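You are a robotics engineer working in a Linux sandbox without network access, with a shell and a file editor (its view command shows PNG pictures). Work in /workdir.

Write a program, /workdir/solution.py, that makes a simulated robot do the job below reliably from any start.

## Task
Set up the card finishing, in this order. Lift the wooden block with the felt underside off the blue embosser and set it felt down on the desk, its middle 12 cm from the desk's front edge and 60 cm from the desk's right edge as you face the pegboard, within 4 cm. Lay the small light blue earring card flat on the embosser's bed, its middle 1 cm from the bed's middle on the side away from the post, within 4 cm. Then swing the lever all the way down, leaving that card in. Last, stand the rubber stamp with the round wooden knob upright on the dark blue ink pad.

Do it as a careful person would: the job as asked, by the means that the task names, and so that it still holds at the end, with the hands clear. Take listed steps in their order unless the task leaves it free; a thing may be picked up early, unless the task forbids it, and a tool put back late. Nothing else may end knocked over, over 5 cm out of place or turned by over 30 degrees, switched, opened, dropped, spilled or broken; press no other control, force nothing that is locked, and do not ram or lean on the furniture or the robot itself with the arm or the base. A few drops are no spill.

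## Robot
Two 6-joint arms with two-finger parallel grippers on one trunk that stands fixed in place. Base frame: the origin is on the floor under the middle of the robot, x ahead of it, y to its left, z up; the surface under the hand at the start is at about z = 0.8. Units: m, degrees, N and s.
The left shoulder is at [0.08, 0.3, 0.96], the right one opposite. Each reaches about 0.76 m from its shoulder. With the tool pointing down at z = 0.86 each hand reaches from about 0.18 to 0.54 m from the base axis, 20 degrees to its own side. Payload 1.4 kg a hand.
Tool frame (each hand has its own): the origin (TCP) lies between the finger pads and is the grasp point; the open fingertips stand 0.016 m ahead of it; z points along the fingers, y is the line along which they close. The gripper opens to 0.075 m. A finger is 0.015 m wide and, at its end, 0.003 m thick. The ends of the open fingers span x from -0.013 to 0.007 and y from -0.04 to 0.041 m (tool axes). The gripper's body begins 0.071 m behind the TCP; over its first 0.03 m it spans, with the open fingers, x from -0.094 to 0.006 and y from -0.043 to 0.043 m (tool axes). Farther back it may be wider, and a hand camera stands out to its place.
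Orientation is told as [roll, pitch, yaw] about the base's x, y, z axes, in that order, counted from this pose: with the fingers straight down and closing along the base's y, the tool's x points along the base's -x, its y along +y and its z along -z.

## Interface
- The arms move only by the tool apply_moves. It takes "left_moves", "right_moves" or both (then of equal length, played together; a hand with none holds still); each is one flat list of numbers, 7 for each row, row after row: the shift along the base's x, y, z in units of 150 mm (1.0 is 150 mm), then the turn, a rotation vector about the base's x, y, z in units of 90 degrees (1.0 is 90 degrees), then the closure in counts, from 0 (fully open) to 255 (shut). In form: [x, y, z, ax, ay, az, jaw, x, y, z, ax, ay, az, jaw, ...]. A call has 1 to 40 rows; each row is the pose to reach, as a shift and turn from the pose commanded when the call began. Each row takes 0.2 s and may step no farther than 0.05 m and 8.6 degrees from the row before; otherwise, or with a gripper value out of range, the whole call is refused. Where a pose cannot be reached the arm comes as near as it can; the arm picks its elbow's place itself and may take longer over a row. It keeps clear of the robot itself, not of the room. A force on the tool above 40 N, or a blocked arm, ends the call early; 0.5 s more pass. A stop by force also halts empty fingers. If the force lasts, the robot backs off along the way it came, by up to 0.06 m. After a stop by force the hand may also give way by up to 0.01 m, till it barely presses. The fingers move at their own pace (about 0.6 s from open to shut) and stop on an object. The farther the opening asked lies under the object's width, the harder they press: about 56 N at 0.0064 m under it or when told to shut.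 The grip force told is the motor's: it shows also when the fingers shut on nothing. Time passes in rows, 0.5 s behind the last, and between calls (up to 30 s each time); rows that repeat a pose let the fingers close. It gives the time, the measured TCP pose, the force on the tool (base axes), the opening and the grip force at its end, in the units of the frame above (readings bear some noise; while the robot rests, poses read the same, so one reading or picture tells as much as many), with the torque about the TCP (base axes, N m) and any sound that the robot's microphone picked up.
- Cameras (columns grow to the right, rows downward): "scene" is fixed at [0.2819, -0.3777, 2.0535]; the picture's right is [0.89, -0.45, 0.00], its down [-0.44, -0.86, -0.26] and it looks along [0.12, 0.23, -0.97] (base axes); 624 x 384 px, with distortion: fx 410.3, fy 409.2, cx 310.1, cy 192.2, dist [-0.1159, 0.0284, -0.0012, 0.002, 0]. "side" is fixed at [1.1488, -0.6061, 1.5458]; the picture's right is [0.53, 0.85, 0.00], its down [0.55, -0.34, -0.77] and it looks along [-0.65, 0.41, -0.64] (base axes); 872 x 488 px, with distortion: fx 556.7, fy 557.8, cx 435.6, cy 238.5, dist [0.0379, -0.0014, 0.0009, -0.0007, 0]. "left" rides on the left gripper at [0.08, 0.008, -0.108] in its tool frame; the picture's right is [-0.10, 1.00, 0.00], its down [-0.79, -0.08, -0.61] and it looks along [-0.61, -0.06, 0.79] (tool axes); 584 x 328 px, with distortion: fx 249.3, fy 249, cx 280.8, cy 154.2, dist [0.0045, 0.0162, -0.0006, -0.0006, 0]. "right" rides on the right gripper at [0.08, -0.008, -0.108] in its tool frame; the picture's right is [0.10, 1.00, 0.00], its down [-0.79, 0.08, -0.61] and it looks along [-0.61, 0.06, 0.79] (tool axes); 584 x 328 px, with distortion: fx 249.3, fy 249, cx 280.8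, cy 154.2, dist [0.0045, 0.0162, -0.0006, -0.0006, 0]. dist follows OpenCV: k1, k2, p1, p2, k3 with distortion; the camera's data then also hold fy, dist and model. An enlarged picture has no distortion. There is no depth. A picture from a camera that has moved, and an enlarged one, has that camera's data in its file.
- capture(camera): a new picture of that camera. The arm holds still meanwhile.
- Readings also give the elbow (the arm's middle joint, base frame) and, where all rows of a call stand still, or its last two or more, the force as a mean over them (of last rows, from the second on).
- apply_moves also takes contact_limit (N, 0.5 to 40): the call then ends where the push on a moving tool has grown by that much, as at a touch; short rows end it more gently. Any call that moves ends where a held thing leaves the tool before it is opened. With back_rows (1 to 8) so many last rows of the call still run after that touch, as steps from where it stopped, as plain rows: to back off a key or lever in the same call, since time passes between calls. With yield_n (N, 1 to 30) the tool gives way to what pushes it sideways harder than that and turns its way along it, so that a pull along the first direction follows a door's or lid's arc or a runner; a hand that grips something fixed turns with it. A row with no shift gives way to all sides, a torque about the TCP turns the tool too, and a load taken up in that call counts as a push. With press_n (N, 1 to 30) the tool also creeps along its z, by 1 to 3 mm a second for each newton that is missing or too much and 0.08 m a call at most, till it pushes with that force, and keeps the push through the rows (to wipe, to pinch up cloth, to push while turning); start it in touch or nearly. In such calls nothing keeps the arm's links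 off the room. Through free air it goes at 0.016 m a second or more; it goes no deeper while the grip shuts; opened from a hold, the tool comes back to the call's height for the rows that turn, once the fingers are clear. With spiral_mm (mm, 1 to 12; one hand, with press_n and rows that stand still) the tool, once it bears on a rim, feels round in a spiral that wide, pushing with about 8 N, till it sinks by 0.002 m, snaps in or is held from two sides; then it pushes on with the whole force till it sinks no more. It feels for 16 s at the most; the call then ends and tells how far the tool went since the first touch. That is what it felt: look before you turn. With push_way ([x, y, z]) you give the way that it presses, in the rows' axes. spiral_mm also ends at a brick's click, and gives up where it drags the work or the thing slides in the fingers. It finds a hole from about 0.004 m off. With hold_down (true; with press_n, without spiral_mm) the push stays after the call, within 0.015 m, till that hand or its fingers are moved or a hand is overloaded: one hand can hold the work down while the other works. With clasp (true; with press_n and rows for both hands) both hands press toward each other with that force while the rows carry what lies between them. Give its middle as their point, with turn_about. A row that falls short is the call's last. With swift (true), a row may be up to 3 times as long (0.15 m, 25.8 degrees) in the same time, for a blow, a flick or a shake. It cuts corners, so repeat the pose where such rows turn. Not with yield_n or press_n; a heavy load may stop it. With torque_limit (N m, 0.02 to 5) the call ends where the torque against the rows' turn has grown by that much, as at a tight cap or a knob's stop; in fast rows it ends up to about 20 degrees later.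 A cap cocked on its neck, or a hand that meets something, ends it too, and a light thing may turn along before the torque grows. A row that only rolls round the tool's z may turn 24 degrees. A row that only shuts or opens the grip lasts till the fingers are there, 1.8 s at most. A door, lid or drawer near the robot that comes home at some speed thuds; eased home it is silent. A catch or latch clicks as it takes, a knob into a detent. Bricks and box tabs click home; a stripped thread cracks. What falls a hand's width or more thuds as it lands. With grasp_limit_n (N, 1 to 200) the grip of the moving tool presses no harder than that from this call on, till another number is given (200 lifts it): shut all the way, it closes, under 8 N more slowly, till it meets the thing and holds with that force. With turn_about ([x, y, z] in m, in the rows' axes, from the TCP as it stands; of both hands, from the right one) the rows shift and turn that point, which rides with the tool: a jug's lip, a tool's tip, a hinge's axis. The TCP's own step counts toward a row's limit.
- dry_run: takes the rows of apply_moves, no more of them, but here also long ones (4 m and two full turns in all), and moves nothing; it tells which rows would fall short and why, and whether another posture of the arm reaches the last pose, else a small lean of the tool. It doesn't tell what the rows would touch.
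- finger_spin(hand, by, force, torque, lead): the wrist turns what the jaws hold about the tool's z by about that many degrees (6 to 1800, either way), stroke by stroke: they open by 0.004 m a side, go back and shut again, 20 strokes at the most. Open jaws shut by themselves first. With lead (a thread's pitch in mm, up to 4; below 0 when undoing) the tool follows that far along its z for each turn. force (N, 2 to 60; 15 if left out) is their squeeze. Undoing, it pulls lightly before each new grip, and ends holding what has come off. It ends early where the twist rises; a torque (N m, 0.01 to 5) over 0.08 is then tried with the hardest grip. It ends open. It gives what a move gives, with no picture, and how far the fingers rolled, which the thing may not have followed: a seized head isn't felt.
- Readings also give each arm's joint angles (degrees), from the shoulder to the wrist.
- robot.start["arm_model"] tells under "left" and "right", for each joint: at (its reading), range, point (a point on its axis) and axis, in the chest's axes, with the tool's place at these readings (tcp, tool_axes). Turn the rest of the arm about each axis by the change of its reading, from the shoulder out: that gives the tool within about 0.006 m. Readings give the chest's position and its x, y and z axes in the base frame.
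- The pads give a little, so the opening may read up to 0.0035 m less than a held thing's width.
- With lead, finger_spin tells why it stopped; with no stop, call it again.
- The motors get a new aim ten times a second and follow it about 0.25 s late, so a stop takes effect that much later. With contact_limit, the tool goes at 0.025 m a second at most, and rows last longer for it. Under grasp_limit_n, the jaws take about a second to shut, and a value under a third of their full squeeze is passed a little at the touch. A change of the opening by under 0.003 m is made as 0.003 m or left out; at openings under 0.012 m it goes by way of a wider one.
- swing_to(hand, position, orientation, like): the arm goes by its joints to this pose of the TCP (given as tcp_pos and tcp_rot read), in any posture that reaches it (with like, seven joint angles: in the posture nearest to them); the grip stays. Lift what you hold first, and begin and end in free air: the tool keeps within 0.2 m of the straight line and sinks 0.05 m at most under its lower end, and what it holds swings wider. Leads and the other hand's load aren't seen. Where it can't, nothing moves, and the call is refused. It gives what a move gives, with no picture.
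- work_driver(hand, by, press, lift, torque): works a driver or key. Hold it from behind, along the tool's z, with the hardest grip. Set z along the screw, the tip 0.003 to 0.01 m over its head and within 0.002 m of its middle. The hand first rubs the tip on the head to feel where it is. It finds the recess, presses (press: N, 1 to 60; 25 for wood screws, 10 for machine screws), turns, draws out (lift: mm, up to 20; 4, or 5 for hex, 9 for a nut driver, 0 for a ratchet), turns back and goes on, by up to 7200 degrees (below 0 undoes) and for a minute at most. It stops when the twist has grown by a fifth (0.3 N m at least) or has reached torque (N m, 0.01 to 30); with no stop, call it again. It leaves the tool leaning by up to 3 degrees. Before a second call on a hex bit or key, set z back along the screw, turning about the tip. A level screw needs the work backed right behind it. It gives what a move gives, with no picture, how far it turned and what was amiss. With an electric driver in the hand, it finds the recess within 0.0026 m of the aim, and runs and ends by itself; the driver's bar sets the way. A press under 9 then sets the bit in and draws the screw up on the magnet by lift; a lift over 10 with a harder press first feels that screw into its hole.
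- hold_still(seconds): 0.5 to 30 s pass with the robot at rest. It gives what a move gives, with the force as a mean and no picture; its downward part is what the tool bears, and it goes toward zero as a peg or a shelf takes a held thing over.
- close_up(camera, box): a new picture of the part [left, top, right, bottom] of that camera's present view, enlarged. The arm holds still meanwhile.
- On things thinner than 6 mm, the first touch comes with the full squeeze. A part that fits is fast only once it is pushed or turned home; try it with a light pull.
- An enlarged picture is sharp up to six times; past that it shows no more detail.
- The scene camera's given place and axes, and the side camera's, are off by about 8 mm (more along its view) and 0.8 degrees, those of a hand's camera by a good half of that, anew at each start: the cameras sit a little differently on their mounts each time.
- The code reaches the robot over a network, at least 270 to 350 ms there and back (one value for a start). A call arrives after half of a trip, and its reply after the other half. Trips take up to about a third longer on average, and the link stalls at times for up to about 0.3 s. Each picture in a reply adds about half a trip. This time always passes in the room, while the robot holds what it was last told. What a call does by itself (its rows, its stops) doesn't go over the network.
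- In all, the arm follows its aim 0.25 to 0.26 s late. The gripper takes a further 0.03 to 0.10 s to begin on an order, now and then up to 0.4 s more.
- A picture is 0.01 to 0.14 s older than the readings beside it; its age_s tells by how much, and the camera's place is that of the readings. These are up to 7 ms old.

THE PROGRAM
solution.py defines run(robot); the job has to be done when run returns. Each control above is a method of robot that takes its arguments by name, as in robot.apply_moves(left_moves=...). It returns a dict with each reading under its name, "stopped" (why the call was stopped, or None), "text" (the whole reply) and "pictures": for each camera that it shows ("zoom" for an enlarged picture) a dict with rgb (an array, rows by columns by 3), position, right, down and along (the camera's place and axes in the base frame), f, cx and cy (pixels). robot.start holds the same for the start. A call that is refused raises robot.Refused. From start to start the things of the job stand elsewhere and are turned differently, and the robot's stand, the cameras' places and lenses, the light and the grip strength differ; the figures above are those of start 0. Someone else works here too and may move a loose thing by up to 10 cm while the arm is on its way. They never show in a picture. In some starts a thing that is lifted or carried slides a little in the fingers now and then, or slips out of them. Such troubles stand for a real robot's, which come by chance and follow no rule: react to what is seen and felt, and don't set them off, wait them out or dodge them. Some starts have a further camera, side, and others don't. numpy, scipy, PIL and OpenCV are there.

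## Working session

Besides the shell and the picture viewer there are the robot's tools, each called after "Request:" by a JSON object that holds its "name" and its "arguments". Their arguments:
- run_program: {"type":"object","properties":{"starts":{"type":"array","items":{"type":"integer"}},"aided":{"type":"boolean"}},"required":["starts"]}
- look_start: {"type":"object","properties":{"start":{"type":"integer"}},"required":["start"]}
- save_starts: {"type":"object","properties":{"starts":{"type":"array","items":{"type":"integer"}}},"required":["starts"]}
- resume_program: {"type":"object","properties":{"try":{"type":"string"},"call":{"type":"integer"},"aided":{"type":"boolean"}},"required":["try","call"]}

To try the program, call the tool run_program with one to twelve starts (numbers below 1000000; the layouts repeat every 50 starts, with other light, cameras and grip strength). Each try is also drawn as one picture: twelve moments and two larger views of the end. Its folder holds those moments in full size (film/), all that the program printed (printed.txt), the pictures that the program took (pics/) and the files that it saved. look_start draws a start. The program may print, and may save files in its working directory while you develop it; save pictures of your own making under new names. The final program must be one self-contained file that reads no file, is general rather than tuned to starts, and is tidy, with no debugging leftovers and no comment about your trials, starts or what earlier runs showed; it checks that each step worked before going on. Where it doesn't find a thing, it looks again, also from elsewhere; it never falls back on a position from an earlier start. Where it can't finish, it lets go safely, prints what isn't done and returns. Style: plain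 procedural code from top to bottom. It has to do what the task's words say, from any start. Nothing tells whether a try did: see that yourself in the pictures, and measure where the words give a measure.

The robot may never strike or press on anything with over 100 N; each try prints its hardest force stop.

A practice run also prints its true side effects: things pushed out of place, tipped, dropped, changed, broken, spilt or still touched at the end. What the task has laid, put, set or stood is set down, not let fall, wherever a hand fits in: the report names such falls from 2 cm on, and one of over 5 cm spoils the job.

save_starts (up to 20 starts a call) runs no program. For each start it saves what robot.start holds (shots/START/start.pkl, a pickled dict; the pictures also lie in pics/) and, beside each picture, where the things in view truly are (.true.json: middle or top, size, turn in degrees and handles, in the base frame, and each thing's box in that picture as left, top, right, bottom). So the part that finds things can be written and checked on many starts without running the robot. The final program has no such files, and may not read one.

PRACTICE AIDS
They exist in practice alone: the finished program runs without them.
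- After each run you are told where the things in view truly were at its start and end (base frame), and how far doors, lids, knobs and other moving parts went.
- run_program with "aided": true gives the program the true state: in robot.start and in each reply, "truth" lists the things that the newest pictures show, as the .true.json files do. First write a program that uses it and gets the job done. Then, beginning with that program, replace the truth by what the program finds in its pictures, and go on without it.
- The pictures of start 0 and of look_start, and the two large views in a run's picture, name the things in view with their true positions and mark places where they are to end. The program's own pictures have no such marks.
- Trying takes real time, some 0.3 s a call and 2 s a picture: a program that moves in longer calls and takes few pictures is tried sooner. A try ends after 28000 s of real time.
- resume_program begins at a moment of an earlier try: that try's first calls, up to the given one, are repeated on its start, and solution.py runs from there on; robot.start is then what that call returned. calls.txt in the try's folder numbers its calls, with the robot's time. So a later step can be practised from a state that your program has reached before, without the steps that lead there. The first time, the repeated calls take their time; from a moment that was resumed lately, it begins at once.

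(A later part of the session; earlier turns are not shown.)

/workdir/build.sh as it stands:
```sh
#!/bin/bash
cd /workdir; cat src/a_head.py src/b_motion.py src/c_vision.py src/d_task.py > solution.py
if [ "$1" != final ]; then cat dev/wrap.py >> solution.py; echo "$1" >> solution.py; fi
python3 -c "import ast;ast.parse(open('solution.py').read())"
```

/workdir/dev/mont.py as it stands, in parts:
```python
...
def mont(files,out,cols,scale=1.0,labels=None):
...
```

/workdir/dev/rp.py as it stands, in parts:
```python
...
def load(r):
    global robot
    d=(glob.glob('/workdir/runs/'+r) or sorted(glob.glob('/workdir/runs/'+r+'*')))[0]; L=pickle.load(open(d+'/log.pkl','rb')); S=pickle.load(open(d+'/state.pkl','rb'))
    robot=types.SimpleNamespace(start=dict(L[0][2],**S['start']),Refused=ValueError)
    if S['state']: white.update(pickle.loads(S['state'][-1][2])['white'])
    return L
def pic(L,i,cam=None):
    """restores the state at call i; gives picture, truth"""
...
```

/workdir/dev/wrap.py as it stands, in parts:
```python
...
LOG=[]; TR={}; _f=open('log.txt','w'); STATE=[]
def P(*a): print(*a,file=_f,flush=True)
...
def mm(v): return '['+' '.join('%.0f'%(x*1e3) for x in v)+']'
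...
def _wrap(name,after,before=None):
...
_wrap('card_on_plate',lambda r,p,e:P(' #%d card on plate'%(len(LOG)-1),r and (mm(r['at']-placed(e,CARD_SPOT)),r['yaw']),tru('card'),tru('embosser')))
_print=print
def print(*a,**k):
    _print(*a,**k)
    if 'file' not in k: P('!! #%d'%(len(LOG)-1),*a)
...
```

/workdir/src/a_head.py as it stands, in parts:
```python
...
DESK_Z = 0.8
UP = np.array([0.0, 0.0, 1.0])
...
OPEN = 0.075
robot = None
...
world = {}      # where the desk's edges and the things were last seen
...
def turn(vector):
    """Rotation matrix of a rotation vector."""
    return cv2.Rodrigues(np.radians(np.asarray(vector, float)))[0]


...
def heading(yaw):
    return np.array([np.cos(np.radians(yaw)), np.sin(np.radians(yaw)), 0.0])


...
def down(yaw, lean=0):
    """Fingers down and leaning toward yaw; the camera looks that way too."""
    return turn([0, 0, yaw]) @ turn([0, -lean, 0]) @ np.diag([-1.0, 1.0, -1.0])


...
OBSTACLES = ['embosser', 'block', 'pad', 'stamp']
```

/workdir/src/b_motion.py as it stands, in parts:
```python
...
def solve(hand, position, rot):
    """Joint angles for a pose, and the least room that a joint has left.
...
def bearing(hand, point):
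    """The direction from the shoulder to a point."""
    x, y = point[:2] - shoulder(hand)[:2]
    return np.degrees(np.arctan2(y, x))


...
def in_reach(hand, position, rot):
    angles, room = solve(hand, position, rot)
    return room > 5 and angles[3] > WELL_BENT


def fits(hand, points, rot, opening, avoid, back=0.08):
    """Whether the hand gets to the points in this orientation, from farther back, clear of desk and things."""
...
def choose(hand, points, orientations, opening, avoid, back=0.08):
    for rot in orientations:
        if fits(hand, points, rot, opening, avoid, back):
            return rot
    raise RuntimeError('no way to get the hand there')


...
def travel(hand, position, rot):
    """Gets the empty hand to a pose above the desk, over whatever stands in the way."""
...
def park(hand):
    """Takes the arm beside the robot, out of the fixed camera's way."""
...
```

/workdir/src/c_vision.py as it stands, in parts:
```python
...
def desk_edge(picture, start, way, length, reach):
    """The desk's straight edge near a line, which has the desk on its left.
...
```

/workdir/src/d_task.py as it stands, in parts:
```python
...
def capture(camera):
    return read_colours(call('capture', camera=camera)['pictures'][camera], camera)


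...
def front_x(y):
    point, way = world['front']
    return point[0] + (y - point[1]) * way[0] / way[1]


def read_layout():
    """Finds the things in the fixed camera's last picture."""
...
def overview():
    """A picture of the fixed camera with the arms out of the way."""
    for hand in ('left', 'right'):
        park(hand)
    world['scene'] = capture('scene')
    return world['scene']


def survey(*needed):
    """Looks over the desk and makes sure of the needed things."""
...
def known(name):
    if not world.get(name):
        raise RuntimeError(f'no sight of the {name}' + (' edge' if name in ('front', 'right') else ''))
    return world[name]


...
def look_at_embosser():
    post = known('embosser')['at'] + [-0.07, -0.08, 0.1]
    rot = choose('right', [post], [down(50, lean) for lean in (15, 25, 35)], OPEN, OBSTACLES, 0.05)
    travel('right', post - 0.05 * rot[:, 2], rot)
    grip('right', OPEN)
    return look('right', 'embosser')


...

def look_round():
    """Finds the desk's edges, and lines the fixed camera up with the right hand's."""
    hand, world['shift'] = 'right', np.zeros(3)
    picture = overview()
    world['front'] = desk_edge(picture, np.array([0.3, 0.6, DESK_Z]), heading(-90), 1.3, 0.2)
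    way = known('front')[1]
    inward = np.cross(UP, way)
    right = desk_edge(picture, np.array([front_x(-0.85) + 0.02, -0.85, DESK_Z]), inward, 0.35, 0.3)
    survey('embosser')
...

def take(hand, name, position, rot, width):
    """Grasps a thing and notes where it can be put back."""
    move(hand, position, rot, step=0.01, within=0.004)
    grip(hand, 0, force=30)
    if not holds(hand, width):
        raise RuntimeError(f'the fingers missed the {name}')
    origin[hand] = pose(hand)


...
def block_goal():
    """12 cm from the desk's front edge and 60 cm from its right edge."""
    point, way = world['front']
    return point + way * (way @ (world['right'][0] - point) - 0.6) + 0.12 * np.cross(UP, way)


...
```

View /workdir/runs/059_start173/film.png

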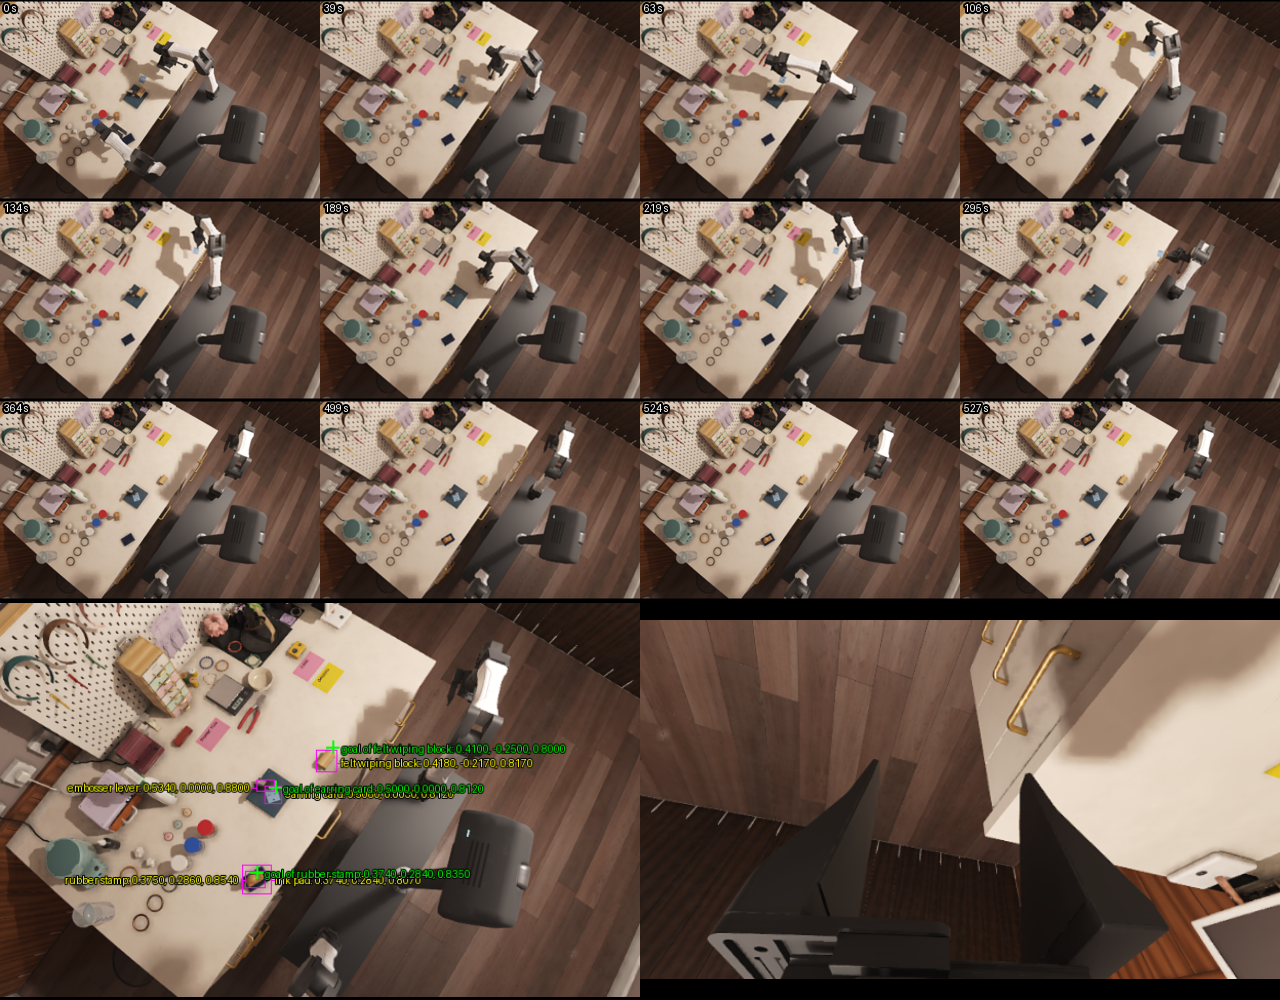

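```bash
cd /workdir && head -12 runs/041_start68/log.txt | cut -c1-150; ls runs/059_start173/pics | head; cat dev/mont.py
```

```text
== look_round #0 t=0
 #3 travel left [112 595 1000] err [-0 1 -1] q [-80   7   0  92  71  90   0]
 #6 travel right [112 -596 1000] err [0 0 -3] q [-80   7   0  92  71  90   0]
 #8 scene sees pad [341 147 800] y-66 tilt -0 0 a1.00 v1.00 err [36 2 0] yaw -1
 #8 scene sees stamp [540 219 800] y-83 tilt 0 -0 a0.84 v1.00 err [38 -1 0] yaw -0
 #10 travel right [421 -40 948] err [-0 -1 4] q [ 36  36   0  64  66  86 -14]
 #11 grip 0.075 -> 0.0749 0.1 
 #12 right sees embosser [466 48 797] y0 tilt -1 3 a0.76 v0.99 err [1 -2 -3] yaw 0
 #14 travel right [320 -252 860] err [-0 1 -0] q [  1   5   0 128  47  90  90]
 #17 travel right [262 -600 1000] err [-0 1 0] q [-56  20   0  75  74  89  -5]
== get_card_ready #18 t=48
 #20 travel right [112 -596 1000] err [1 -2 -2] q [-80   7   0  92  71  90   0]
000_left.json
000_left.png
000_right.json
000_right.png
000_scene.json
000_scene.png
000_side.json
000_side.png
009_scene.json
009_scene.png
import sys,cv2,numpy as np
def mont(files,out,cols,scale=1.0,labels=None):
    ims=[cv2.imread(f) if isinstance(f,str) else f for f in files]
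    ims=[cv2.resize(i,None,fx=scale,fy=scale,interpolation=cv2.INTER_CUBIC if scale>1 else cv2.INTER_AREA) for i in ims]
    h=max(i.shape[0] for i in ims);w=max(i.shape[1] for i in ims)
    rows=(len(ims)+cols-1)//cols
    M=np.zeros((rows*h,cols*w,3),np.uint8)
    for k,i in enumerate(ims):
        r,c=divmod(k,cols);M[r*h:r*h+i.shape[0],c*w:c*w+i.shape[1]]=i
        t=labels[k] if labels else (files[k][-28:] if isinstance(files[k],str) else str(k))
        cv2.putText(M,str(t),(c*w+3,r*h+12),0,0.4,(0,255,255),1)
    cv2.imwrite(out,M)
if __name__=='__main__':
    mont(sys.argv[4:],sys.argv[1],int(sys.argv[2]),float(sys.argv[3]))
```

```bash
cd /workdir && cat > dev/t_edge2.py <<'E'
exec(open('/workdir/dev/rp.py').read())
L=load('059_start173'); pic(L,0,'scene')
print(robot.start['arm_model']['right']['range'])
for fx in (.24,.34):
  for ey in (-.8,-.9):
    for name,inside,h in (('a',.03,.06),('b',.06,.06),('c',.09,.06)):
        post=np.array([fx+.03,ey+inside,.8+h]); b=bearing('right',post); out=[]
        for roll in (0,60,90,110):
            for lean in range(0,60,5):
                rot=down(b,lean)@turn([0,0,-roll])
                if in_reach('right',post,rot): out.append((roll,lean,np.round(solve('right',post,rot)[0][[3,6]]))); break
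        print(fx,ey,inside,'b %.0f'%b,out)
E
python3 dev/t_edge2.py; cat dev/topple.txt | head -30
```

```text
[[-148.0, 173.0], [-88.0, 118.0], [0.0, 0.0], [2.0, 175.0], [-88.0, 88.0], [2.0, 178.0], [-118.0, 118.0]]
0.24 -0.8 0.03 b -66 [(0, 15, array([46.,  0.])), (60, 10, array([ 45., -56.])), (90, 5, array([ 46., -85.])), (110, 0, array([  41., -105.]))]
0.24 -0.8 0.06 b -64 [(0, 10, array([50.,  0.])), (60, 5, array([ 50., -56.])), (90, 0, array([ 50., -85.])), (110, 0, array([  60., -105.]))]
0.24 -0.8 0.09 b -63 [(0, 0, array([38.,  0.])), (60, 0, array([ 54., -55.])), (90, 0, array([ 65., -85.])), (110, 0, array([  72., -105.]))]
0.24 -0.9 0.03 b -70 [(0, 35, array([42.,  0.])), (60, 30, array([ 41., -57.])), (90, 25, array([ 41., -86.])), (110, 25, array([  53., -106.]))]
0.24 -0.9 0.06 b -69 [(0, 30, array([47.,  0.])), (60, 25, array([ 46., -56.])), (90, 20, array([ 46., -85.])), (110, 15, array([  41., -106.]))]
0.24 -0.9 0.09 b -68 [(0, 25, array([51.,  0.])), (60, 20, array([ 50., -56.])), (90, 15, array([ 51., -85.])), (110, 10, array([  46., -105.]))]
0.34 -0.8 0.03 b -57 [(0, 25, array([42.,  0.])), (60, 20, array([ 42., -56.])), (90, 15, array([ 42., -85.])), (110, 10, array([  36., -106.]))]
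0.34 -0.8 0.06 b -55 [(0, 20, array([44.,  0.])), (60, 15, array([ 44., -56.])), (90, 10, array([ 45., -85.])), (110, 5, array([  39., -105.]))]
0.34 -0.8 0.09 b -53 [(0, 15, array([46.,  0.])), (60, 10, array([ 46., -56.])), (90, 5, array([ 47., -85.])), (110, 0, array([  42., -105.]))]
0.34 -0.9 0.03 b -61 [(0, 45, array([42.,  0.])), (60, 40, array([ 40., -57.])), (90, 35, array([ 40., -86.])), (110, 35, array([  52., -106.]))]
0.34 -0.9 0.06 b -60 [(0, 40, array([47.,  0.])), (60, 35, array([ 45., -57.])), (90, 30, array([ 46., -86.])), (110, 25, array([  41., -106.]))]
0.34 -0.9 0.09 b -59 [(0, 35, array([50.,  0.])), (60, 30, array([ 49., -56.])), (90, 25, array([ 49., -86.])), (110, 20, array([  45., -106.]))]
_cs=carry_stamp; ONCE=set()
def carry_stamp(hand):
    if ONCE: return _cs(hand)
    ONCE.add(1); rng=np.random.default_rng(int(abs(robot.start['right_tcp_pos'][0]*1e6+robot.start['left_tcp_pos'][1]*1e4)))
    (p,R),st,pad=pose(hand),world['stamp'],world['pad']
    move(hand,p+.025*UP,R,step=.01)
    for _ in range(200):
        tw=rng.uniform(-70,70); sg=rng.choice([-1,1]); q=p+(at_height(pad['at'],p[2])-p)*rng.uniform(0,.7)+np.r_[rng.normal(0,.02,2),.012]
        R2=turn(sg*45*heading(st['yaw']+tw))@turn([0,0,tw])@R
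        if box_distance(at_height(q,.805),['pad','embosser'])>.05 and fits(hand,[q],R2,.055,['embosser']): break
    swing(hand,q+.013*UP,R2); move(hand,q,R2); release(hand,.06); P('DROPPED',tru('stamp'))
    raise RuntimeError('the held thing left the tool (test)')
ONLY="look_round(); print(succeeds(stand_stamp,7)); succeeds(survey,1)"
```

```bash
cd /workdir && cat > dev/edgeprobe.txt <<'E'
def probe():
    look_round(); hand='right'; way=world['front'][1]; inward=np.cross(UP,way); T=TR['desk front']['top']; true=T[1]-.8
    r=world['right']; y=r[0][1]+(front_x(r[0][1])+.06-r[0][0])*r[1][1]/r[1][0]
    out=['scene %.0f'%((y-true)*1e3)]
    for roll,dx,inside in ((90,.02,.03),(90,.02,.07),(0,.03,.07),(-90,.07,.05)):
        post=np.array([front_x(y)+dx,y+inside,DESK_Z+.06]); b=bearing(hand,post)
        try: rot=choose(hand,[post],[down(b,l)@turn([0,0,roll]) for l in range(0,55,5)],OPEN,[],0)
        except RuntimeError: out.append('unreach'); continue
        travel(hand,post,rot)
        e=desk_edge(capture(hand),np.array([front_x(y)+.005,y,DESK_Z]),inward,.16,.06)
        out.append('None' if not e else '%.0f'%((e[0][1]-true)*1e3))
    print(*out); park(hand)
ONLY="probe()"
E
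./build.sh "$(cat dev/edgeprobe.txt)"
```

```text
(no output)
```

Request:
{"name": "run_program", "arguments": {"starts": [68,173,89,106,168,175,86,120], "aided": true}}

```text
start 68: the program ran to its end; ended at 90 s after 34 calls; force stops 0; side effects: none; picture: runs/060_start68/film.png
truly, at the start (base frame, m): felt wiping block middle [0.445, 0.005, 0.829], turned -90.0 degrees; desk front top [0.38, 0.0, 0.8], turned -90.0 degrees; earring card middle [0.321, -0.026, 0.8], turned 102.0 degrees; embosser bed top [0.46, 0.05, 0.812], turned -90.0 degrees; embosser lever middle [0.484, 0.05, 0.88], turned to -0.0 degrees (shut 0.0, open 45.0); rubber stamp middle [0.502, 0.22, 0.839], turned 97.0 degrees; ink pad middle [0.305, 0.145, 0.807], turned -65.0 degrees; red jar lid middle [0.565, 0.29, 0.867], turned -90.0 degrees; red bead jar middle [0.565, 0.29, 0.835], turned -90.0 degrees; blue jar lid middle [0.565, 0.365, 0.867], turned -90.0 degrees; blue bead jar middle [0.565, 0.365, 0.835], turned -90.0 degrees; white jar lid middle [0.565, 0.44, 0.867], turned -90.0 degrees; white bead jar middle [0.565, 0.44, 0.835], turned -90.0 degrees; index card middle [0.565, -0.47, 0.801], turned -90.0 degrees; card embosser middle [0.465, 0.05, 0.821], turned -90.0 degrees; resin pendant middle [0.68, 0.29, 0.803], turned 0.0 degrees
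truly, at the end (base frame, m): felt wiping block middle [0.445, 0.005, 0.829], turned -90.0 degrees; desk front top [0.38, 0.0, 0.8], turned -90.0 degrees; earring card middle [0.321, -0.026, 0.8], turned 102.0 degrees; embosser bed top [0.46, 0.05, 0.812], turned -90.0 degrees; embosser lever middle [0.484, 0.05, 0.88], turned to -0.0 degrees (shut 0.0, open 45.0); rubber stamp middle [0.502, 0.22, 0.839], turned 97.0 degrees; ink pad middle [0.305, 0.145, 0.807], turned -65.0 degrees; left top drawer middle [0.441, 0.596, 0.672], slid to 0.0 (shut 0.0, open 0.36)
truly, parts that move: embosser lever turns from 0 (shut) to 45 (open) degrees: -0 at the start, -0 to -0 on the way, -0 at the end; right top drawer slides from 0 (shut) to 360 (open) mm: 0 at the start, 0 to 0 on the way, 0 at the end; wide shallow drawer slides from 0 (shut) to 360 (open) mm: 0 at the start, 0 to 0 on the way, 0 at the end; tare key slides from 0 (shut) to 2 (open) mm: -0 at the start, -0 to -0 on the way, -0 at the end; left top drawer slides from 0 (shut) to 360 (open) mm: 0 at the start, 0 to 0 on the way, 0 at the end; right middle drawer slides from 0 (shut) to 360 (open) mm: 0 at the start, 0 to 0 on the way, 0 at the end; mirror light key slides from 0 (shut) to 2 (open) mm: -0 at the start, -0 to -0 on the way, -0 at the end
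scene 25 None 10 10 11

start 173: the program ran to its end; ended at 84 s after 31 calls; force stops 0; side effects: none; picture: runs/060_start173/film.png
truly, at the start (base frame, m): felt wiping block middle [0.495, -0.045, 0.829], turned -90.0 degrees; desk front top [0.43, -0.05, 0.8], turned -90.0 degrees; earring card middle [0.553, -0.139, 0.8], turned 14.0 degrees; embosser bed top [0.51, 0.0, 0.812], turned -90.0 degrees; embosser lever middle [0.534, 0.0, 0.88], turned to -0.0 degrees (shut 0.0, open 45.0); rubber stamp middle [0.536, 0.195, 0.839], turned 131.0 degrees; ink pad middle [0.374, 0.284, 0.807], turned -113.0 degrees; blue jar lid middle [0.615, 0.315, 0.867], turned -90.0 degrees; blue bead jar middle [0.615, 0.315, 0.835], turned -90.0 degrees; red jar lid middle [0.615, 0.24, 0.867], turned -90.0 degrees; red bead jar middle [0.615, 0.24, 0.835], turned -90.0 degrees; white jar lid middle [0.615, 0.39, 0.867], turned -90.0 degrees; white bead jar middle [0.615, 0.39, 0.835], turned -90.0 degrees; bangle middle [0.62, 0.48, 0.803], turned -90.0 degrees; index card middle [0.615, -0.52, 0.801], turned -90.0 degrees; card embosser middle [0.515, 0.0, 0.821], turned -90.0 degrees
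truly, at the end (base frame, m): felt wiping block middle [0.495, -0.045, 0.829], turned -90.0 degrees; desk front top [0.43, -0.05, 0.8], turned -90.0 degrees; earring card middle [0.553, -0.139, 0.8], turned 14.0 degrees; embosser bed top [0.51, 0.0, 0.812], turned -90.0 degrees; embosser lever middle [0.534, 0.0, 0.88], turned to -0.0 degrees (shut 0.0, open 45.0); rubber stamp middle [0.536, 0.195, 0.839], turned 131.0 degrees; ink pad middle [0.374, 0.284, 0.807], turned -113.0 degrees
truly, parts that move: embosser lever turns from 0 (shut) to 45 (open) degrees: -0 at the start, -0 to -0 on the way, -0 at the end; wide shallow drawer slides from 0 (shut) to 360 (open) mm: 0 at the start, 0 to 0 on the way, 0 at the end; right top drawer slides from 0 (shut) to 360 (open) mm: 0 at the start, 0 to 0 on the way, 0 at the end; tare key slides from 0 (shut) to 2 (open) mm: -0 at the start, -0 to -0 on the way, -0 at the end; mirror light key slides from 0 (shut) to 2 (open) mm: -0 at the start, -0 to -0 on the way, -0 at the end; right middle drawer slides from 0 (shut) to 360 (open) mm: 0 at the start, 0 to 0 on the way, 0 at the end; mirror head turns from 0 (shut) to 35 (open) degrees: 0 at the start, 0 to 0 on the way, 0 at the end
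scene 29 None -29 None -20

start 89: the program ran to its end; ended at 81 s after 30 calls; force stops 0; side effects: none; picture: runs/060_start89/film.png
truly, at the start (base frame, m): felt wiping block middle [0.445, 0.005, 0.829], turned -90.0 degrees; desk front top [0.38, 0.0, 0.8], turned -90.0 degrees; earring card middle [0.43, -0.162, 0.8], turned -78.0 degrees; embosser bed top [0.46, 0.05, 0.812], turned -90.0 degrees; embosser lever middle [0.484, 0.05, 0.88], turned to -0.0 degrees (shut 0.0, open 45.0); rubber stamp middle [0.487, 0.353, 0.839], turned -133.0 degrees; ink pad middle [0.468, 0.235, 0.807], turned 138.0 degrees; red jar lid middle [0.565, 0.29, 0.867], turned -90.0 degrees; red bead jar middle [0.565, 0.29, 0.835], turned -90.0 degrees; blue jar lid middle [0.565, 0.365, 0.867], turned -90.0 degrees; blue bead jar middle [0.565, 0.365, 0.835], turned -90.0 degrees; white jar lid middle [0.565, 0.44, 0.867], turned -90.0 degrees; white bead jar middle [0.565, 0.44, 0.835], turned -90.0 degrees; index card middle [0.565, -0.47, 0.801], turned -90.0 degrees; card embosser middle [0.465, 0.05, 0.821], turned -90.0 degrees; resin pendant middle [0.68, 0.29, 0.803], turned 0.0 degrees
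truly, at the end (base frame, m): felt wiping block middle [0.445, 0.005, 0.829], turned -90.0 degrees; desk front top [0.38, 0.0, 0.8], turned -90.0 degrees; earring card middle [0.43, -0.162, 0.8], turned -78.0 degrees; embosser bed top [0.46, 0.05, 0.812], turned -90.0 degrees; embosser lever middle [0.484, 0.05, 0.88], turned to -0.0 degrees (shut 0.0, open 45.0); rubber stamp middle [0.487, 0.353, 0.839], turned -133.0 degrees; ink pad middle [0.468, 0.235, 0.807], turned 138.0 degrees; right top drawer middle [0.44, -0.575, 0.672], slid to 0.0 (shut 0.0, open 0.36)
truly, parts that move: embosser lever turns from 0 (shut) to 45 (open) degrees: -0 at the start, -0 to -0 on the way, -0 at the end; wide shallow drawer slides from 0 (shut) to 360 (open) mm: 0 at the start, 0 to 0 on the way, 0 at the end; counter plus key slides from 0 (shut) to 2 (open) mm: -0 at the start, -0 to -0 on the way, -0 at the end; tare key slides from 0 (shut) to 2 (open) mm: -0 at the start, -0 to -0 on the way, -0 at the end; mirror head turns from 0 (shut) to 35 (open) degrees: 0 at the start, 0 to 0 on the way, 0 at the end; right top drawer slides from 0 (shut) to 360 (open) mm: 0 at the start, 0 to 0 on the way, 0 at the end; mirror light key slides from 0 (shut) to 2 (open) mm: -0 at the start, -0 to -0 on the way, -0 at the end
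scene 30 -19 -22 -26 -17

start 106: the program ran to its end; ended at 83 s after 31 calls; force stops 0; side effects: none; picture: runs/060_start106/film.png
truly, at the start (base frame, m): felt wiping block middle [0.495, -0.045, 0.829], turned -90.0 degrees; desk front top [0.43, -0.05, 0.8], turned -90.0 degrees; earring card middle [0.396, -0.075, 0.8], turned -175.0 degrees; embosser bed top [0.51, 0.0, 0.812], turned -90.0 degrees; embosser lever middle [0.534, 0.0, 0.88], turned to -0.0 degrees (shut 0.0, open 45.0); rubber stamp middle [0.537, 0.234, 0.839], turned -124.0 degrees; ink pad middle [0.354, 0.095, 0.807], turned 6.0 degrees; blue jar lid middle [0.615, 0.315, 0.867], turned -90.0 degrees; blue bead jar middle [0.615, 0.315, 0.835], turned -90.0 degrees; red jar lid middle [0.615, 0.24, 0.867], turned -90.0 degrees; red bead jar middle [0.615, 0.24, 0.835], turned -90.0 degrees; white jar lid middle [0.615, 0.39, 0.867], turned -90.0 degrees; white bead jar middle [0.615, 0.39, 0.835], turned -90.0 degrees; bangle middle [0.62, 0.48, 0.803], turned -90.0 degrees; index card middle [0.615, -0.52, 0.801], turned -90.0 degrees; card embosser middle [0.515, 0.0, 0.821], turned -90.0 degrees
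truly, at the end (base frame, m): felt wiping block middle [0.495, -0.045, 0.829], turned -90.0 degrees; desk front top [0.43, -0.05, 0.8], turned -90.0 degrees; earring card middle [0.396, -0.075, 0.8], turned -175.0 degrees; embosser bed top [0.51, 0.0, 0.812], turned -90.0 degrees; embosser lever middle [0.534, 0.0, 0.88], turned to -0.0 degrees (shut 0.0, open 45.0); rubber stamp middle [0.537, 0.234, 0.839], turned -124.0 degrees; ink pad middle [0.354, 0.095, 0.807], turned 6.0 degrees
truly, parts that move: embosser lever turns from 0 (shut) to 45 (open) degrees: -0 at the start, -0 to -0 on the way, -0 at the end; wide shallow drawer slides from 0 (shut) to 360 (open) mm: 0 at the start, 0 to 0 on the way, 0 at the end; right top drawer slides from 0 (shut) to 360 (open) mm: 0 at the start, 0 to 0 on the way, 0 at the end; tare key slides from 0 (shut) to 2 (open) mm: -0 at the start, -0 to -0 on the way, -0 at the end; mirror head turns from 0 (shut) to 35 (open) degrees: 0 at the start, 0 to 0 on the way, 0 at the end; mirror light key slides from 0 (shut) to 2 (open) mm: -0 at the start, -0 to -0 on the way, -0 at the end; right middle drawer slides from 0 (shut) to 360 (open) mm: 0 at the start, 0 to 0 on the way, 0 at the end
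scene 25 -18 -20 -21 -12

start 168: the program ran to its end; ended at 84 s after 31 calls; force stops 0; side effects: none; picture: runs/060_start168/film.png
truly, at the start (base frame, m): felt wiping block middle [0.445, 0.005, 0.829], turned -90.0 degrees; desk front top [0.38, 0.0, 0.8], turned -90.0 degrees; earring card middle [0.321, -0.026, 0.8], turned 102.0 degrees; embosser bed top [0.46, 0.05, 0.812], turned -90.0 degrees; embosser lever middle [0.484, 0.05, 0.88], turned to -0.0 degrees (shut 0.0, open 45.0); rubber stamp middle [0.502, 0.22, 0.839], turned 97.0 degrees; ink pad middle [0.305, 0.145, 0.807], turned -65.0 degrees; red jar lid middle [0.565, 0.29, 0.867], turned -90.0 degrees; red bead jar middle [0.565, 0.29, 0.835], turned -90.0 degrees; blue jar lid middle [0.565, 0.365, 0.867], turned -90.0 degrees; blue bead jar middle [0.565, 0.365, 0.835], turned -90.0 degrees; white jar lid middle [0.565, 0.44, 0.867], turned -90.0 degrees; white bead jar middle [0.565, 0.44, 0.835], turned -90.0 degrees; index card middle [0.565, -0.47, 0.801], turned -90.0 degrees; card embosser middle [0.465, 0.05, 0.821], turned -90.0 degrees; resin pendant middle [0.68, 0.29, 0.803], turned 0.0 degrees
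truly, at the end (base frame, m): felt wiping block middle [0.445, 0.005, 0.829], turned -90.0 degrees; desk front top [0.38, 0.0, 0.8], turned -90.0 degrees; earring card middle [0.321, -0.026, 0.8], turned 102.0 degrees; embosser bed top [0.46, 0.05, 0.812], turned -90.0 degrees; embosser lever middle [0.484, 0.05, 0.88], turned to -0.0 degrees (shut 0.0, open 45.0); rubber stamp middle [0.502, 0.22, 0.839], turned 97.0 degrees; ink pad middle [0.305, 0.145, 0.807], turned -65.0 degrees; left top drawer middle [0.441, 0.596, 0.672], slid to 0.0 (shut 0.0, open 0.36)
truly, parts that move: embosser lever turns from 0 (shut) to 45 (open) degrees: -0 at the start, -0 to -0 on the way, -0 at the end; right top drawer slides from 0 (shut) to 360 (open) mm: 0 at the start, 0 to 0 on the way, 0 at the end; wide shallow drawer slides from 0 (shut) to 360 (open) mm: 0 at the start, 0 to 0 on the way, 0 at the end; counter plus key slides from 0 (shut) to 2 (open) mm: -0 at the start, -0 to -0 on the way, -0 at the end; left top drawer slides from 0 (shut) to 360 (open) mm: 0 at the start, 0 to 0 on the way, 0 at the end; tare key slides from 0 (shut) to 2 (open) mm: -0 at the start, -0 to -0 on the way, -0 at the end; mirror light key slides from 0 (shut) to 2 (open) mm: -0 at the start, -0 to -0 on the way, -0 at the end; mirror head turns from 0 (shut) to 35 (open) degrees: 0 at the start, 0 to 0 on the way, 0 at the end
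scene -17 None None 10 9

start 175: the program ran to its end; ended at 83 s after 31 calls; force stops 0; side effects: none; picture: runs/060_start175/film.png
truly, at the start (base frame, m): felt wiping block middle [0.545, -0.095, 0.829], turned -90.0 degrees; desk front top [0.48, -0.1, 0.8], turned -90.0 degrees; earring card middle [0.395, -0.168, 0.8], turned -124.0 degrees; embosser bed top [0.56, -0.05, 0.812], turned -90.0 degrees; embosser lever middle [0.584, -0.05, 0.88], turned to -0.0 degrees (shut 0.0, open 45.0); rubber stamp middle [0.551, 0.21, 0.839], turned -64.0 degrees; ink pad middle [0.439, 0.177, 0.807], turned 18.0 degrees; blue jar lid middle [0.665, 0.265, 0.867], turned -90.0 degrees; white jar lid middle [0.665, 0.34, 0.867], turned -90.0 degrees; blue bead jar middle [0.665, 0.265, 0.835], turned -90.0 degrees; white bead jar middle [0.665, 0.34, 0.835], turned -90.0 degrees; red jar lid middle [0.665, 0.19, 0.867], turned -90.0 degrees; red bead jar middle [0.665, 0.19, 0.835], turned -90.0 degrees; card embosser middle [0.565, -0.05, 0.821], turned -90.0 degrees; bangle middle [0.67, 0.43, 0.803], turned -90.0 degrees; wide shallow drawer middle [0.543, -0.089, 0.698], slid to 0.0 (shut 0.0, open 0.36)
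truly, at the end (base frame, m): felt wiping block middle [0.545, -0.095, 0.829], turned -90.0 degrees; desk front top [0.48, -0.1, 0.8], turned -90.0 degrees; earring card middle [0.395, -0.168, 0.8], turned -124.0 degrees; embosser bed top [0.56, -0.05, 0.812], turned -90.0 degrees; embosser lever middle [0.584, -0.05, 0.88], turned to -0.0 degrees (shut 0.0, open 45.0); rubber stamp middle [0.551, 0.21, 0.839], turned -64.0 degrees; ink pad middle [0.439, 0.177, 0.807], turned 18.0 degrees
truly, parts that move: embosser lever turns from 0 (shut) to 45 (open) degrees: -0 at the start, -0 to -0 on the way, -0 at the end; wide shallow drawer slides from 0 (shut) to 360 (open) mm: 0 at the start, 0 to 0 on the way, 0 at the end; tare key slides from 0 (shut) to 2 (open) mm: -0 at the start, -0 to -0 on the way, -0 at the end; right top drawer slides from 0 (shut) to 360 (open) mm: 0 at the start, 0 to 0 on the way, 0 at the end; mirror light key slides from 0 (shut) to 2 (open) mm: -0 at the start, -0 to -0 on the way, -0 at the end; right middle drawer slides from 0 (shut) to 360 (open) mm: 0 at the start, 0 to 0 on the way, 0 at the end; mirror head turns from 0 (shut) to 35 (open) degrees: 0 at the start, 0 to 0 on the way, 0 at the end
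scene 13 None None None -33

start 86: the program ran to its end; ended at 81 s after 31 calls; force stops 0; side effects: none; picture: runs/060_start86/film.png
truly, at the start (base frame, m): felt wiping block middle [0.445, -0.045, 0.829], turned -90.0 degrees; desk front top [0.38, -0.05, 0.8], turned -90.0 degrees; earring card middle [0.329, -0.152, 0.8], turned -24.0 degrees; embosser bed top [0.46, 0.0, 0.812], turned -90.0 degrees; embosser lever middle [0.484, 0.0, 0.88], turned to -0.0 degrees (shut 0.0, open 45.0); rubber stamp middle [0.396, 0.169, 0.839], turned -91.0 degrees; ink pad middle [0.314, 0.123, 0.807], turned 110.0 degrees; blue jar lid middle [0.565, 0.315, 0.867], turned -90.0 degrees; blue bead jar middle [0.565, 0.315, 0.835], turned -90.0 degrees; red jar lid middle [0.565, 0.24, 0.867], turned -90.0 degrees; red bead jar middle [0.565, 0.24, 0.835], turned -90.0 degrees; white jar lid middle [0.565, 0.39, 0.867], turned -90.0 degrees; white bead jar middle [0.565, 0.39, 0.835], turned -90.0 degrees; bangle middle [0.57, 0.48, 0.803], turned -90.0 degrees; index card middle [0.565, -0.52, 0.801], turned -90.0 degrees; resin pendant middle [0.68, 0.295, 0.803], turned 0.0 degrees
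truly, at the end (base frame, m): felt wiping block middle [0.445, -0.045, 0.829], turned -90.0 degrees; desk front top [0.38, -0.05, 0.8], turned -90.0 degrees; earring card middle [0.329, -0.152, 0.8], turned -24.0 degrees; embosser bed top [0.46, 0.0, 0.812], turned -90.0 degrees; embosser lever middle [0.484, 0.0, 0.88], turned to -0.0 degrees (shut 0.0, open 45.0); rubber stamp middle [0.396, 0.169, 0.839], turned -91.0 degrees; ink pad middle [0.314, 0.123, 0.807], turned 110.0 degrees; right top drawer middle [0.44, -0.625, 0.672], slid to 0.0 (shut 0.0, open 0.36)
truly, parts that move: embosser lever turns from 0 (shut) to 45 (open) degrees: -0 at the start, -0 to -0 on the way, -0 at the end; wide shallow drawer slides from 0 (shut) to 360 (open) mm: 0 at the start, 0 to 0 on the way, 0 at the end; right top drawer slides from 0 (shut) to 360 (open) mm: 0 at the start, 0 to 0 on the way, 0 at the end; tare key slides from 0 (shut) to 2 (open) mm: -0 at the start, -0 to -0 on the way, -0 at the end; counter plus key slides from 0 (shut) to 2 (open) mm: -0 at the start, -0 to -0 on the way, -0 at the end; mirror light key slides from 0 (shut) to 2 (open) mm: -0 at the start, -0 to -0 on the way, -0 at the end; right middle drawer slides from 0 (shut) to 360 (open) mm: 0 at the start, 0 to 0 on the way, 0 at the end; mirror head turns from 0 (shut) to 35 (open) degrees: 0 at the start, 0 to 0 on the way, 0 at the end
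scene 18 None None None -35

start 120: the program ran to its end; ended at 80 s after 31 calls; force stops 0; side effects: none; picture: runs/060_start120/film.png
truly, at the start (base frame, m): felt wiping block middle [0.445, -0.045, 0.829], turned -90.0 degrees; desk front top [0.38, -0.05, 0.8], turned -90.0 degrees; earring card middle [0.51, -0.172, 0.8], turned 176.0 degrees; embosser bed top [0.46, 0.0, 0.812], turned -90.0 degrees; embosser lever middle [0.484, 0.0, 0.88], turned to -0.0 degrees (shut 0.0, open 45.0); rubber stamp middle [0.432, 0.203, 0.839], turned 148.0 degrees; ink pad middle [0.327, 0.051, 0.807], turned -177.0 degrees; blue jar lid middle [0.565, 0.315, 0.867], turned -90.0 degrees; red jar lid middle [0.565, 0.24, 0.867], turned -90.0 degrees; blue bead jar middle [0.565, 0.315, 0.835], turned -90.0 degrees; red bead jar middle [0.565, 0.24, 0.835], turned -90.0 degrees; white jar lid middle [0.565, 0.39, 0.867], turned -90.0 degrees; white bead jar middle [0.565, 0.39, 0.835], turned -90.0 degrees; bangle middle [0.57, 0.48, 0.803], turned -90.0 degrees; index card middle [0.565, -0.52, 0.801], turned -90.0 degrees; resin pendant middle [0.68, 0.295, 0.803], turned 0.0 degrees
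truly, at the end (base frame, m): felt wiping block middle [0.445, -0.045, 0.829], turned -90.0 degrees; desk front top [0.38, -0.05, 0.8], turned -90.0 degrees; earring card middle [0.51, -0.172, 0.8], turned 176.0 degrees; embosser bed top [0.46, 0.0, 0.812], turned -90.0 degrees; embosser lever middle [0.484, 0.0, 0.88], turned to -0.0 degrees (shut 0.0, open 45.0); rubber stamp middle [0.432, 0.203, 0.839], turned 148.0 degrees; ink pad middle [0.327, 0.051, 0.807], turned -177.0 degrees
truly, parts that move: embosser lever turns from 0 (shut) to 45 (open) degrees: -0 at the start, -0 to -0 on the way, -0 at the end; wide shallow drawer slides from 0 (shut) to 360 (open) mm: 0 at the start, 0 to 0 on the way, 0 at the end; tare key slides from 0 (shut) to 2 (open) mm: -0 at the start, -0 to -0 on the way, -0 at the end; counter plus key slides from 0 (shut) to 2 (open) mm: -0 at the start, -0 to -0 on the way, -0 at the end; right top drawer slides from 0 (shut) to 360 (open) mm: 0 at the start, 0 to 0 on the way, 0 at the end; mirror light key slides from 0 (shut) to 2 (open) mm: -0 at the start, -0 to -0 on the way, -0 at the end; mirror head turns from 0 (shut) to 35 (open) degrees: 0 at the start, 0 to 0 on the way, 0 at the end
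scene -18 None 10 17 13
```

```bash
cd /workdir && grep -l -E "travel right \[[0-9]+ -(600|680) 1000\]" runs/*/log.txt | sed 's/.*start//; s/\/.*//' | sort -n | uniq | tr '\n' ' '; echo; ls runs | sed 's/.*start//' | sort -n | uniq | wc -l; python3 - <<'E'
import sys; sys.path.insert(0,'dev')
from mont import mont
import glob
fs=[]
for s in (68,175,86,173):
    fs.append(sorted(glob.glob(f'runs/060_start{s}/pics/*_right.png'))[-1])
fs+= [sorted(glob.glob('runs/060_start68/pics/*_scene.png'))[1], sorted(glob.glob('runs/060_start68/pics/*_right.png'))[-5]]
mont(fs,'dev/m1.png',2,0.9)
E
```

```text
0 68 152 163 
128
```

View /workdir/dev/m1.png

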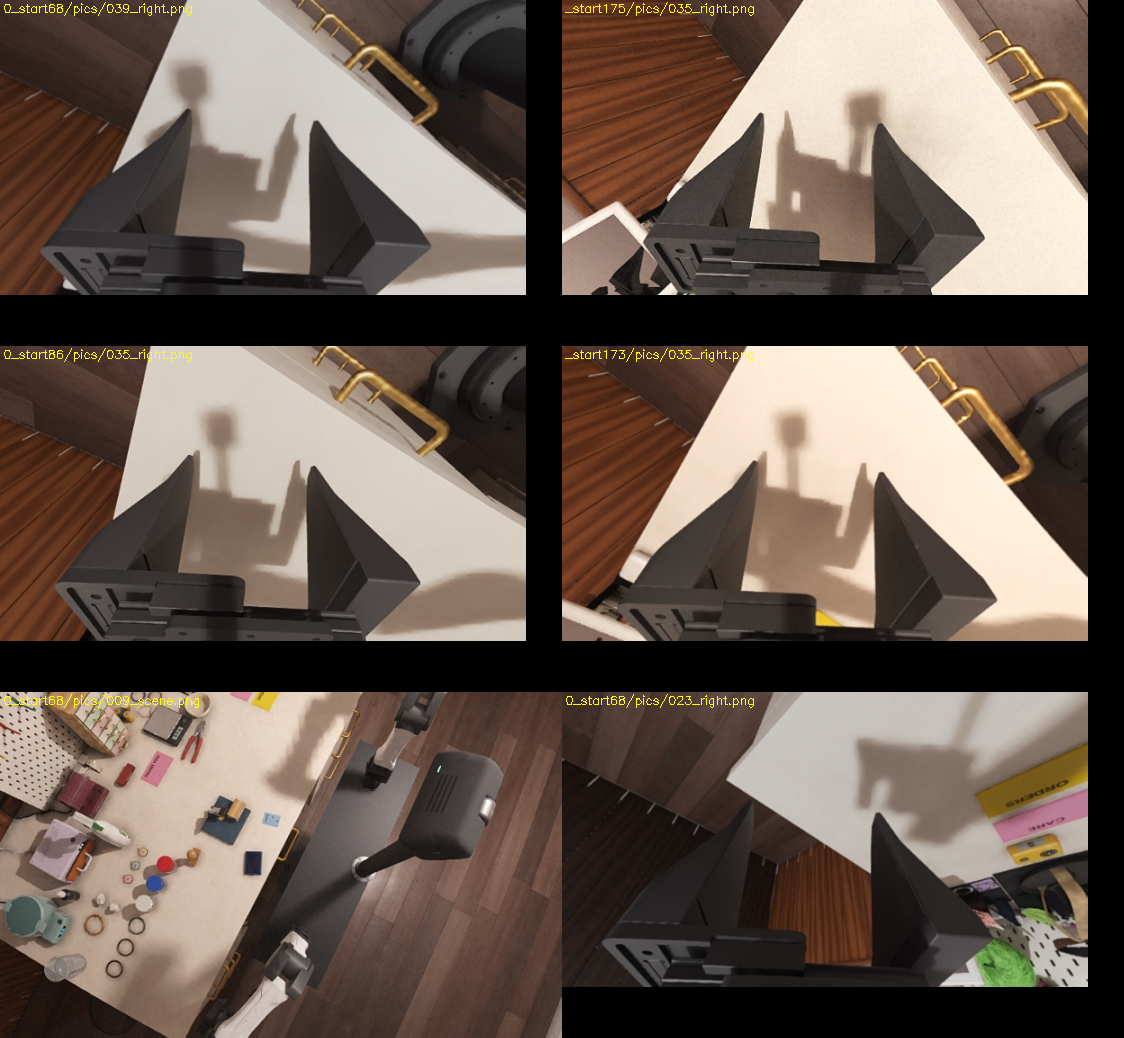

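```bash
cd /workdir && cp -r src src_bak_060 && python3 - <<'E'
s=open('src/d_task.py').read()
a=s.index('def look_round():'); b=s.index('def take(hand')
new='''def check_front_edge(hand):
    """From before the desk, the fixed camera takes the lower rim of the top for its edge."""
    (point, way), y = world['front'], world['embosser']['at'][1] - 0.3
    for inside in (0.085, 0.12):
        travel(hand, np.array([front_x(y) + inside, y, DESK_Z + 0.06]), down(-90))
        edge = desk_edge(capture(hand), np.array([front_x(y + 0.06), y + 0.06, DESK_Z]), way, 0.16, 0.05)
        if edge:
            break
    if edge and (edge[0] - point) @ np.cross(UP, way) > 0.008:
        world['front'] = edge[0], way


def check_right_edge(hand):
    """So far out, neither the first sight of the edge nor a close look is exact; their blend is better than both."""
    inward = np.cross(UP, world['front'][1])
    for y in (-0.6, -0.68):
        if not world['right']:
            travel(hand, np.array([front_x(y) + 0.03, y, DESK_Z + 0.2]), down(-50, 10))
            world['right'] = desk_edge(capture(hand), np.array([front_x(y) + 0.02, -0.88, DESK_Z]), inward, 0.3, 0.2)
    point = known('right')[0]
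    corner = point + inward * (inward @ (world['front'][0] - point))
    post = corner + [0.07, 0.05, 0.06]
    for lean in range(0, 55, 5):
        rot = down(bearing(hand, post), lean) @ turn([0, 0, -90])
        if fits(hand, [post], rot, OPEN, OBSTACLES, 0):
            travel(hand, post, rot)
            edge = desk_edge(capture(hand), corner + 0.005 * inward, inward, 0.16, 0.08)
            if edge:
                world['right'] = 0.6 * point + 0.4 * edge[0], inward
            return


def look_round():
    """Finds the desk's edges, and lines the fixed camera up with the right hand's."""
    world['shift'] = np.zeros(3)
    picture = overview()
    world['front'] = desk_edge(picture, np.array([0.3, 0.6, DESK_Z]), heading(-90), 1.3, 0.2)
    point, way = known('front')
    right = desk_edge(picture, np.array([front_x(-0.85) + 0.02, -0.85, DESK_Z]), np.cross(UP, way), 0.35, 0.3)
    survey('embosser')
    seen = world['embosser']['at']
    shift = (look_at_embosser()[0]['at'] - seen) * [1, 1, 0]
    if np.linalg.norm(shift) > 0.06:
        raise RuntimeError('the embosser has been moved')
    world['shift'], world['front'] = shift, (point + shift, way)
    world['right'] = right and (right[0] + shift, right[1])
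    read_layout()
    check_front_edge('right')
    check_right_edge('right')


'''
open('src/d_task.py','w').write(s[:a]+new+s[b:])
w=open('dev/wrap.py').read()
w=w.replace("_print=print\n","_wrap('desk_edge',lambda r,p,s,w,*a:P(' #%d edge'%(len(LOG)-1),p['camera'],'RIGHT' if abs(w[0])>.7 else 'front',r and mm(r[0]),'true',mm(np.add(TR['desk front']['top'],[-.14,-.8,0])) if 'desk front' in TR else ''))\n_wrap('check_right_edge',lambda r,h:P(' #%d goal'%(len(LOG)-1),mm(block_goal())),lambda h:P(' first right',world['right'] and mm(world['right'][0])))\n_print=print\n")
open('dev/wrap.py','w').write(w)
E
./build.sh 'ONLY="look_round()"'; awk 'length>120' src/*.py
```

```text
(no output)
```

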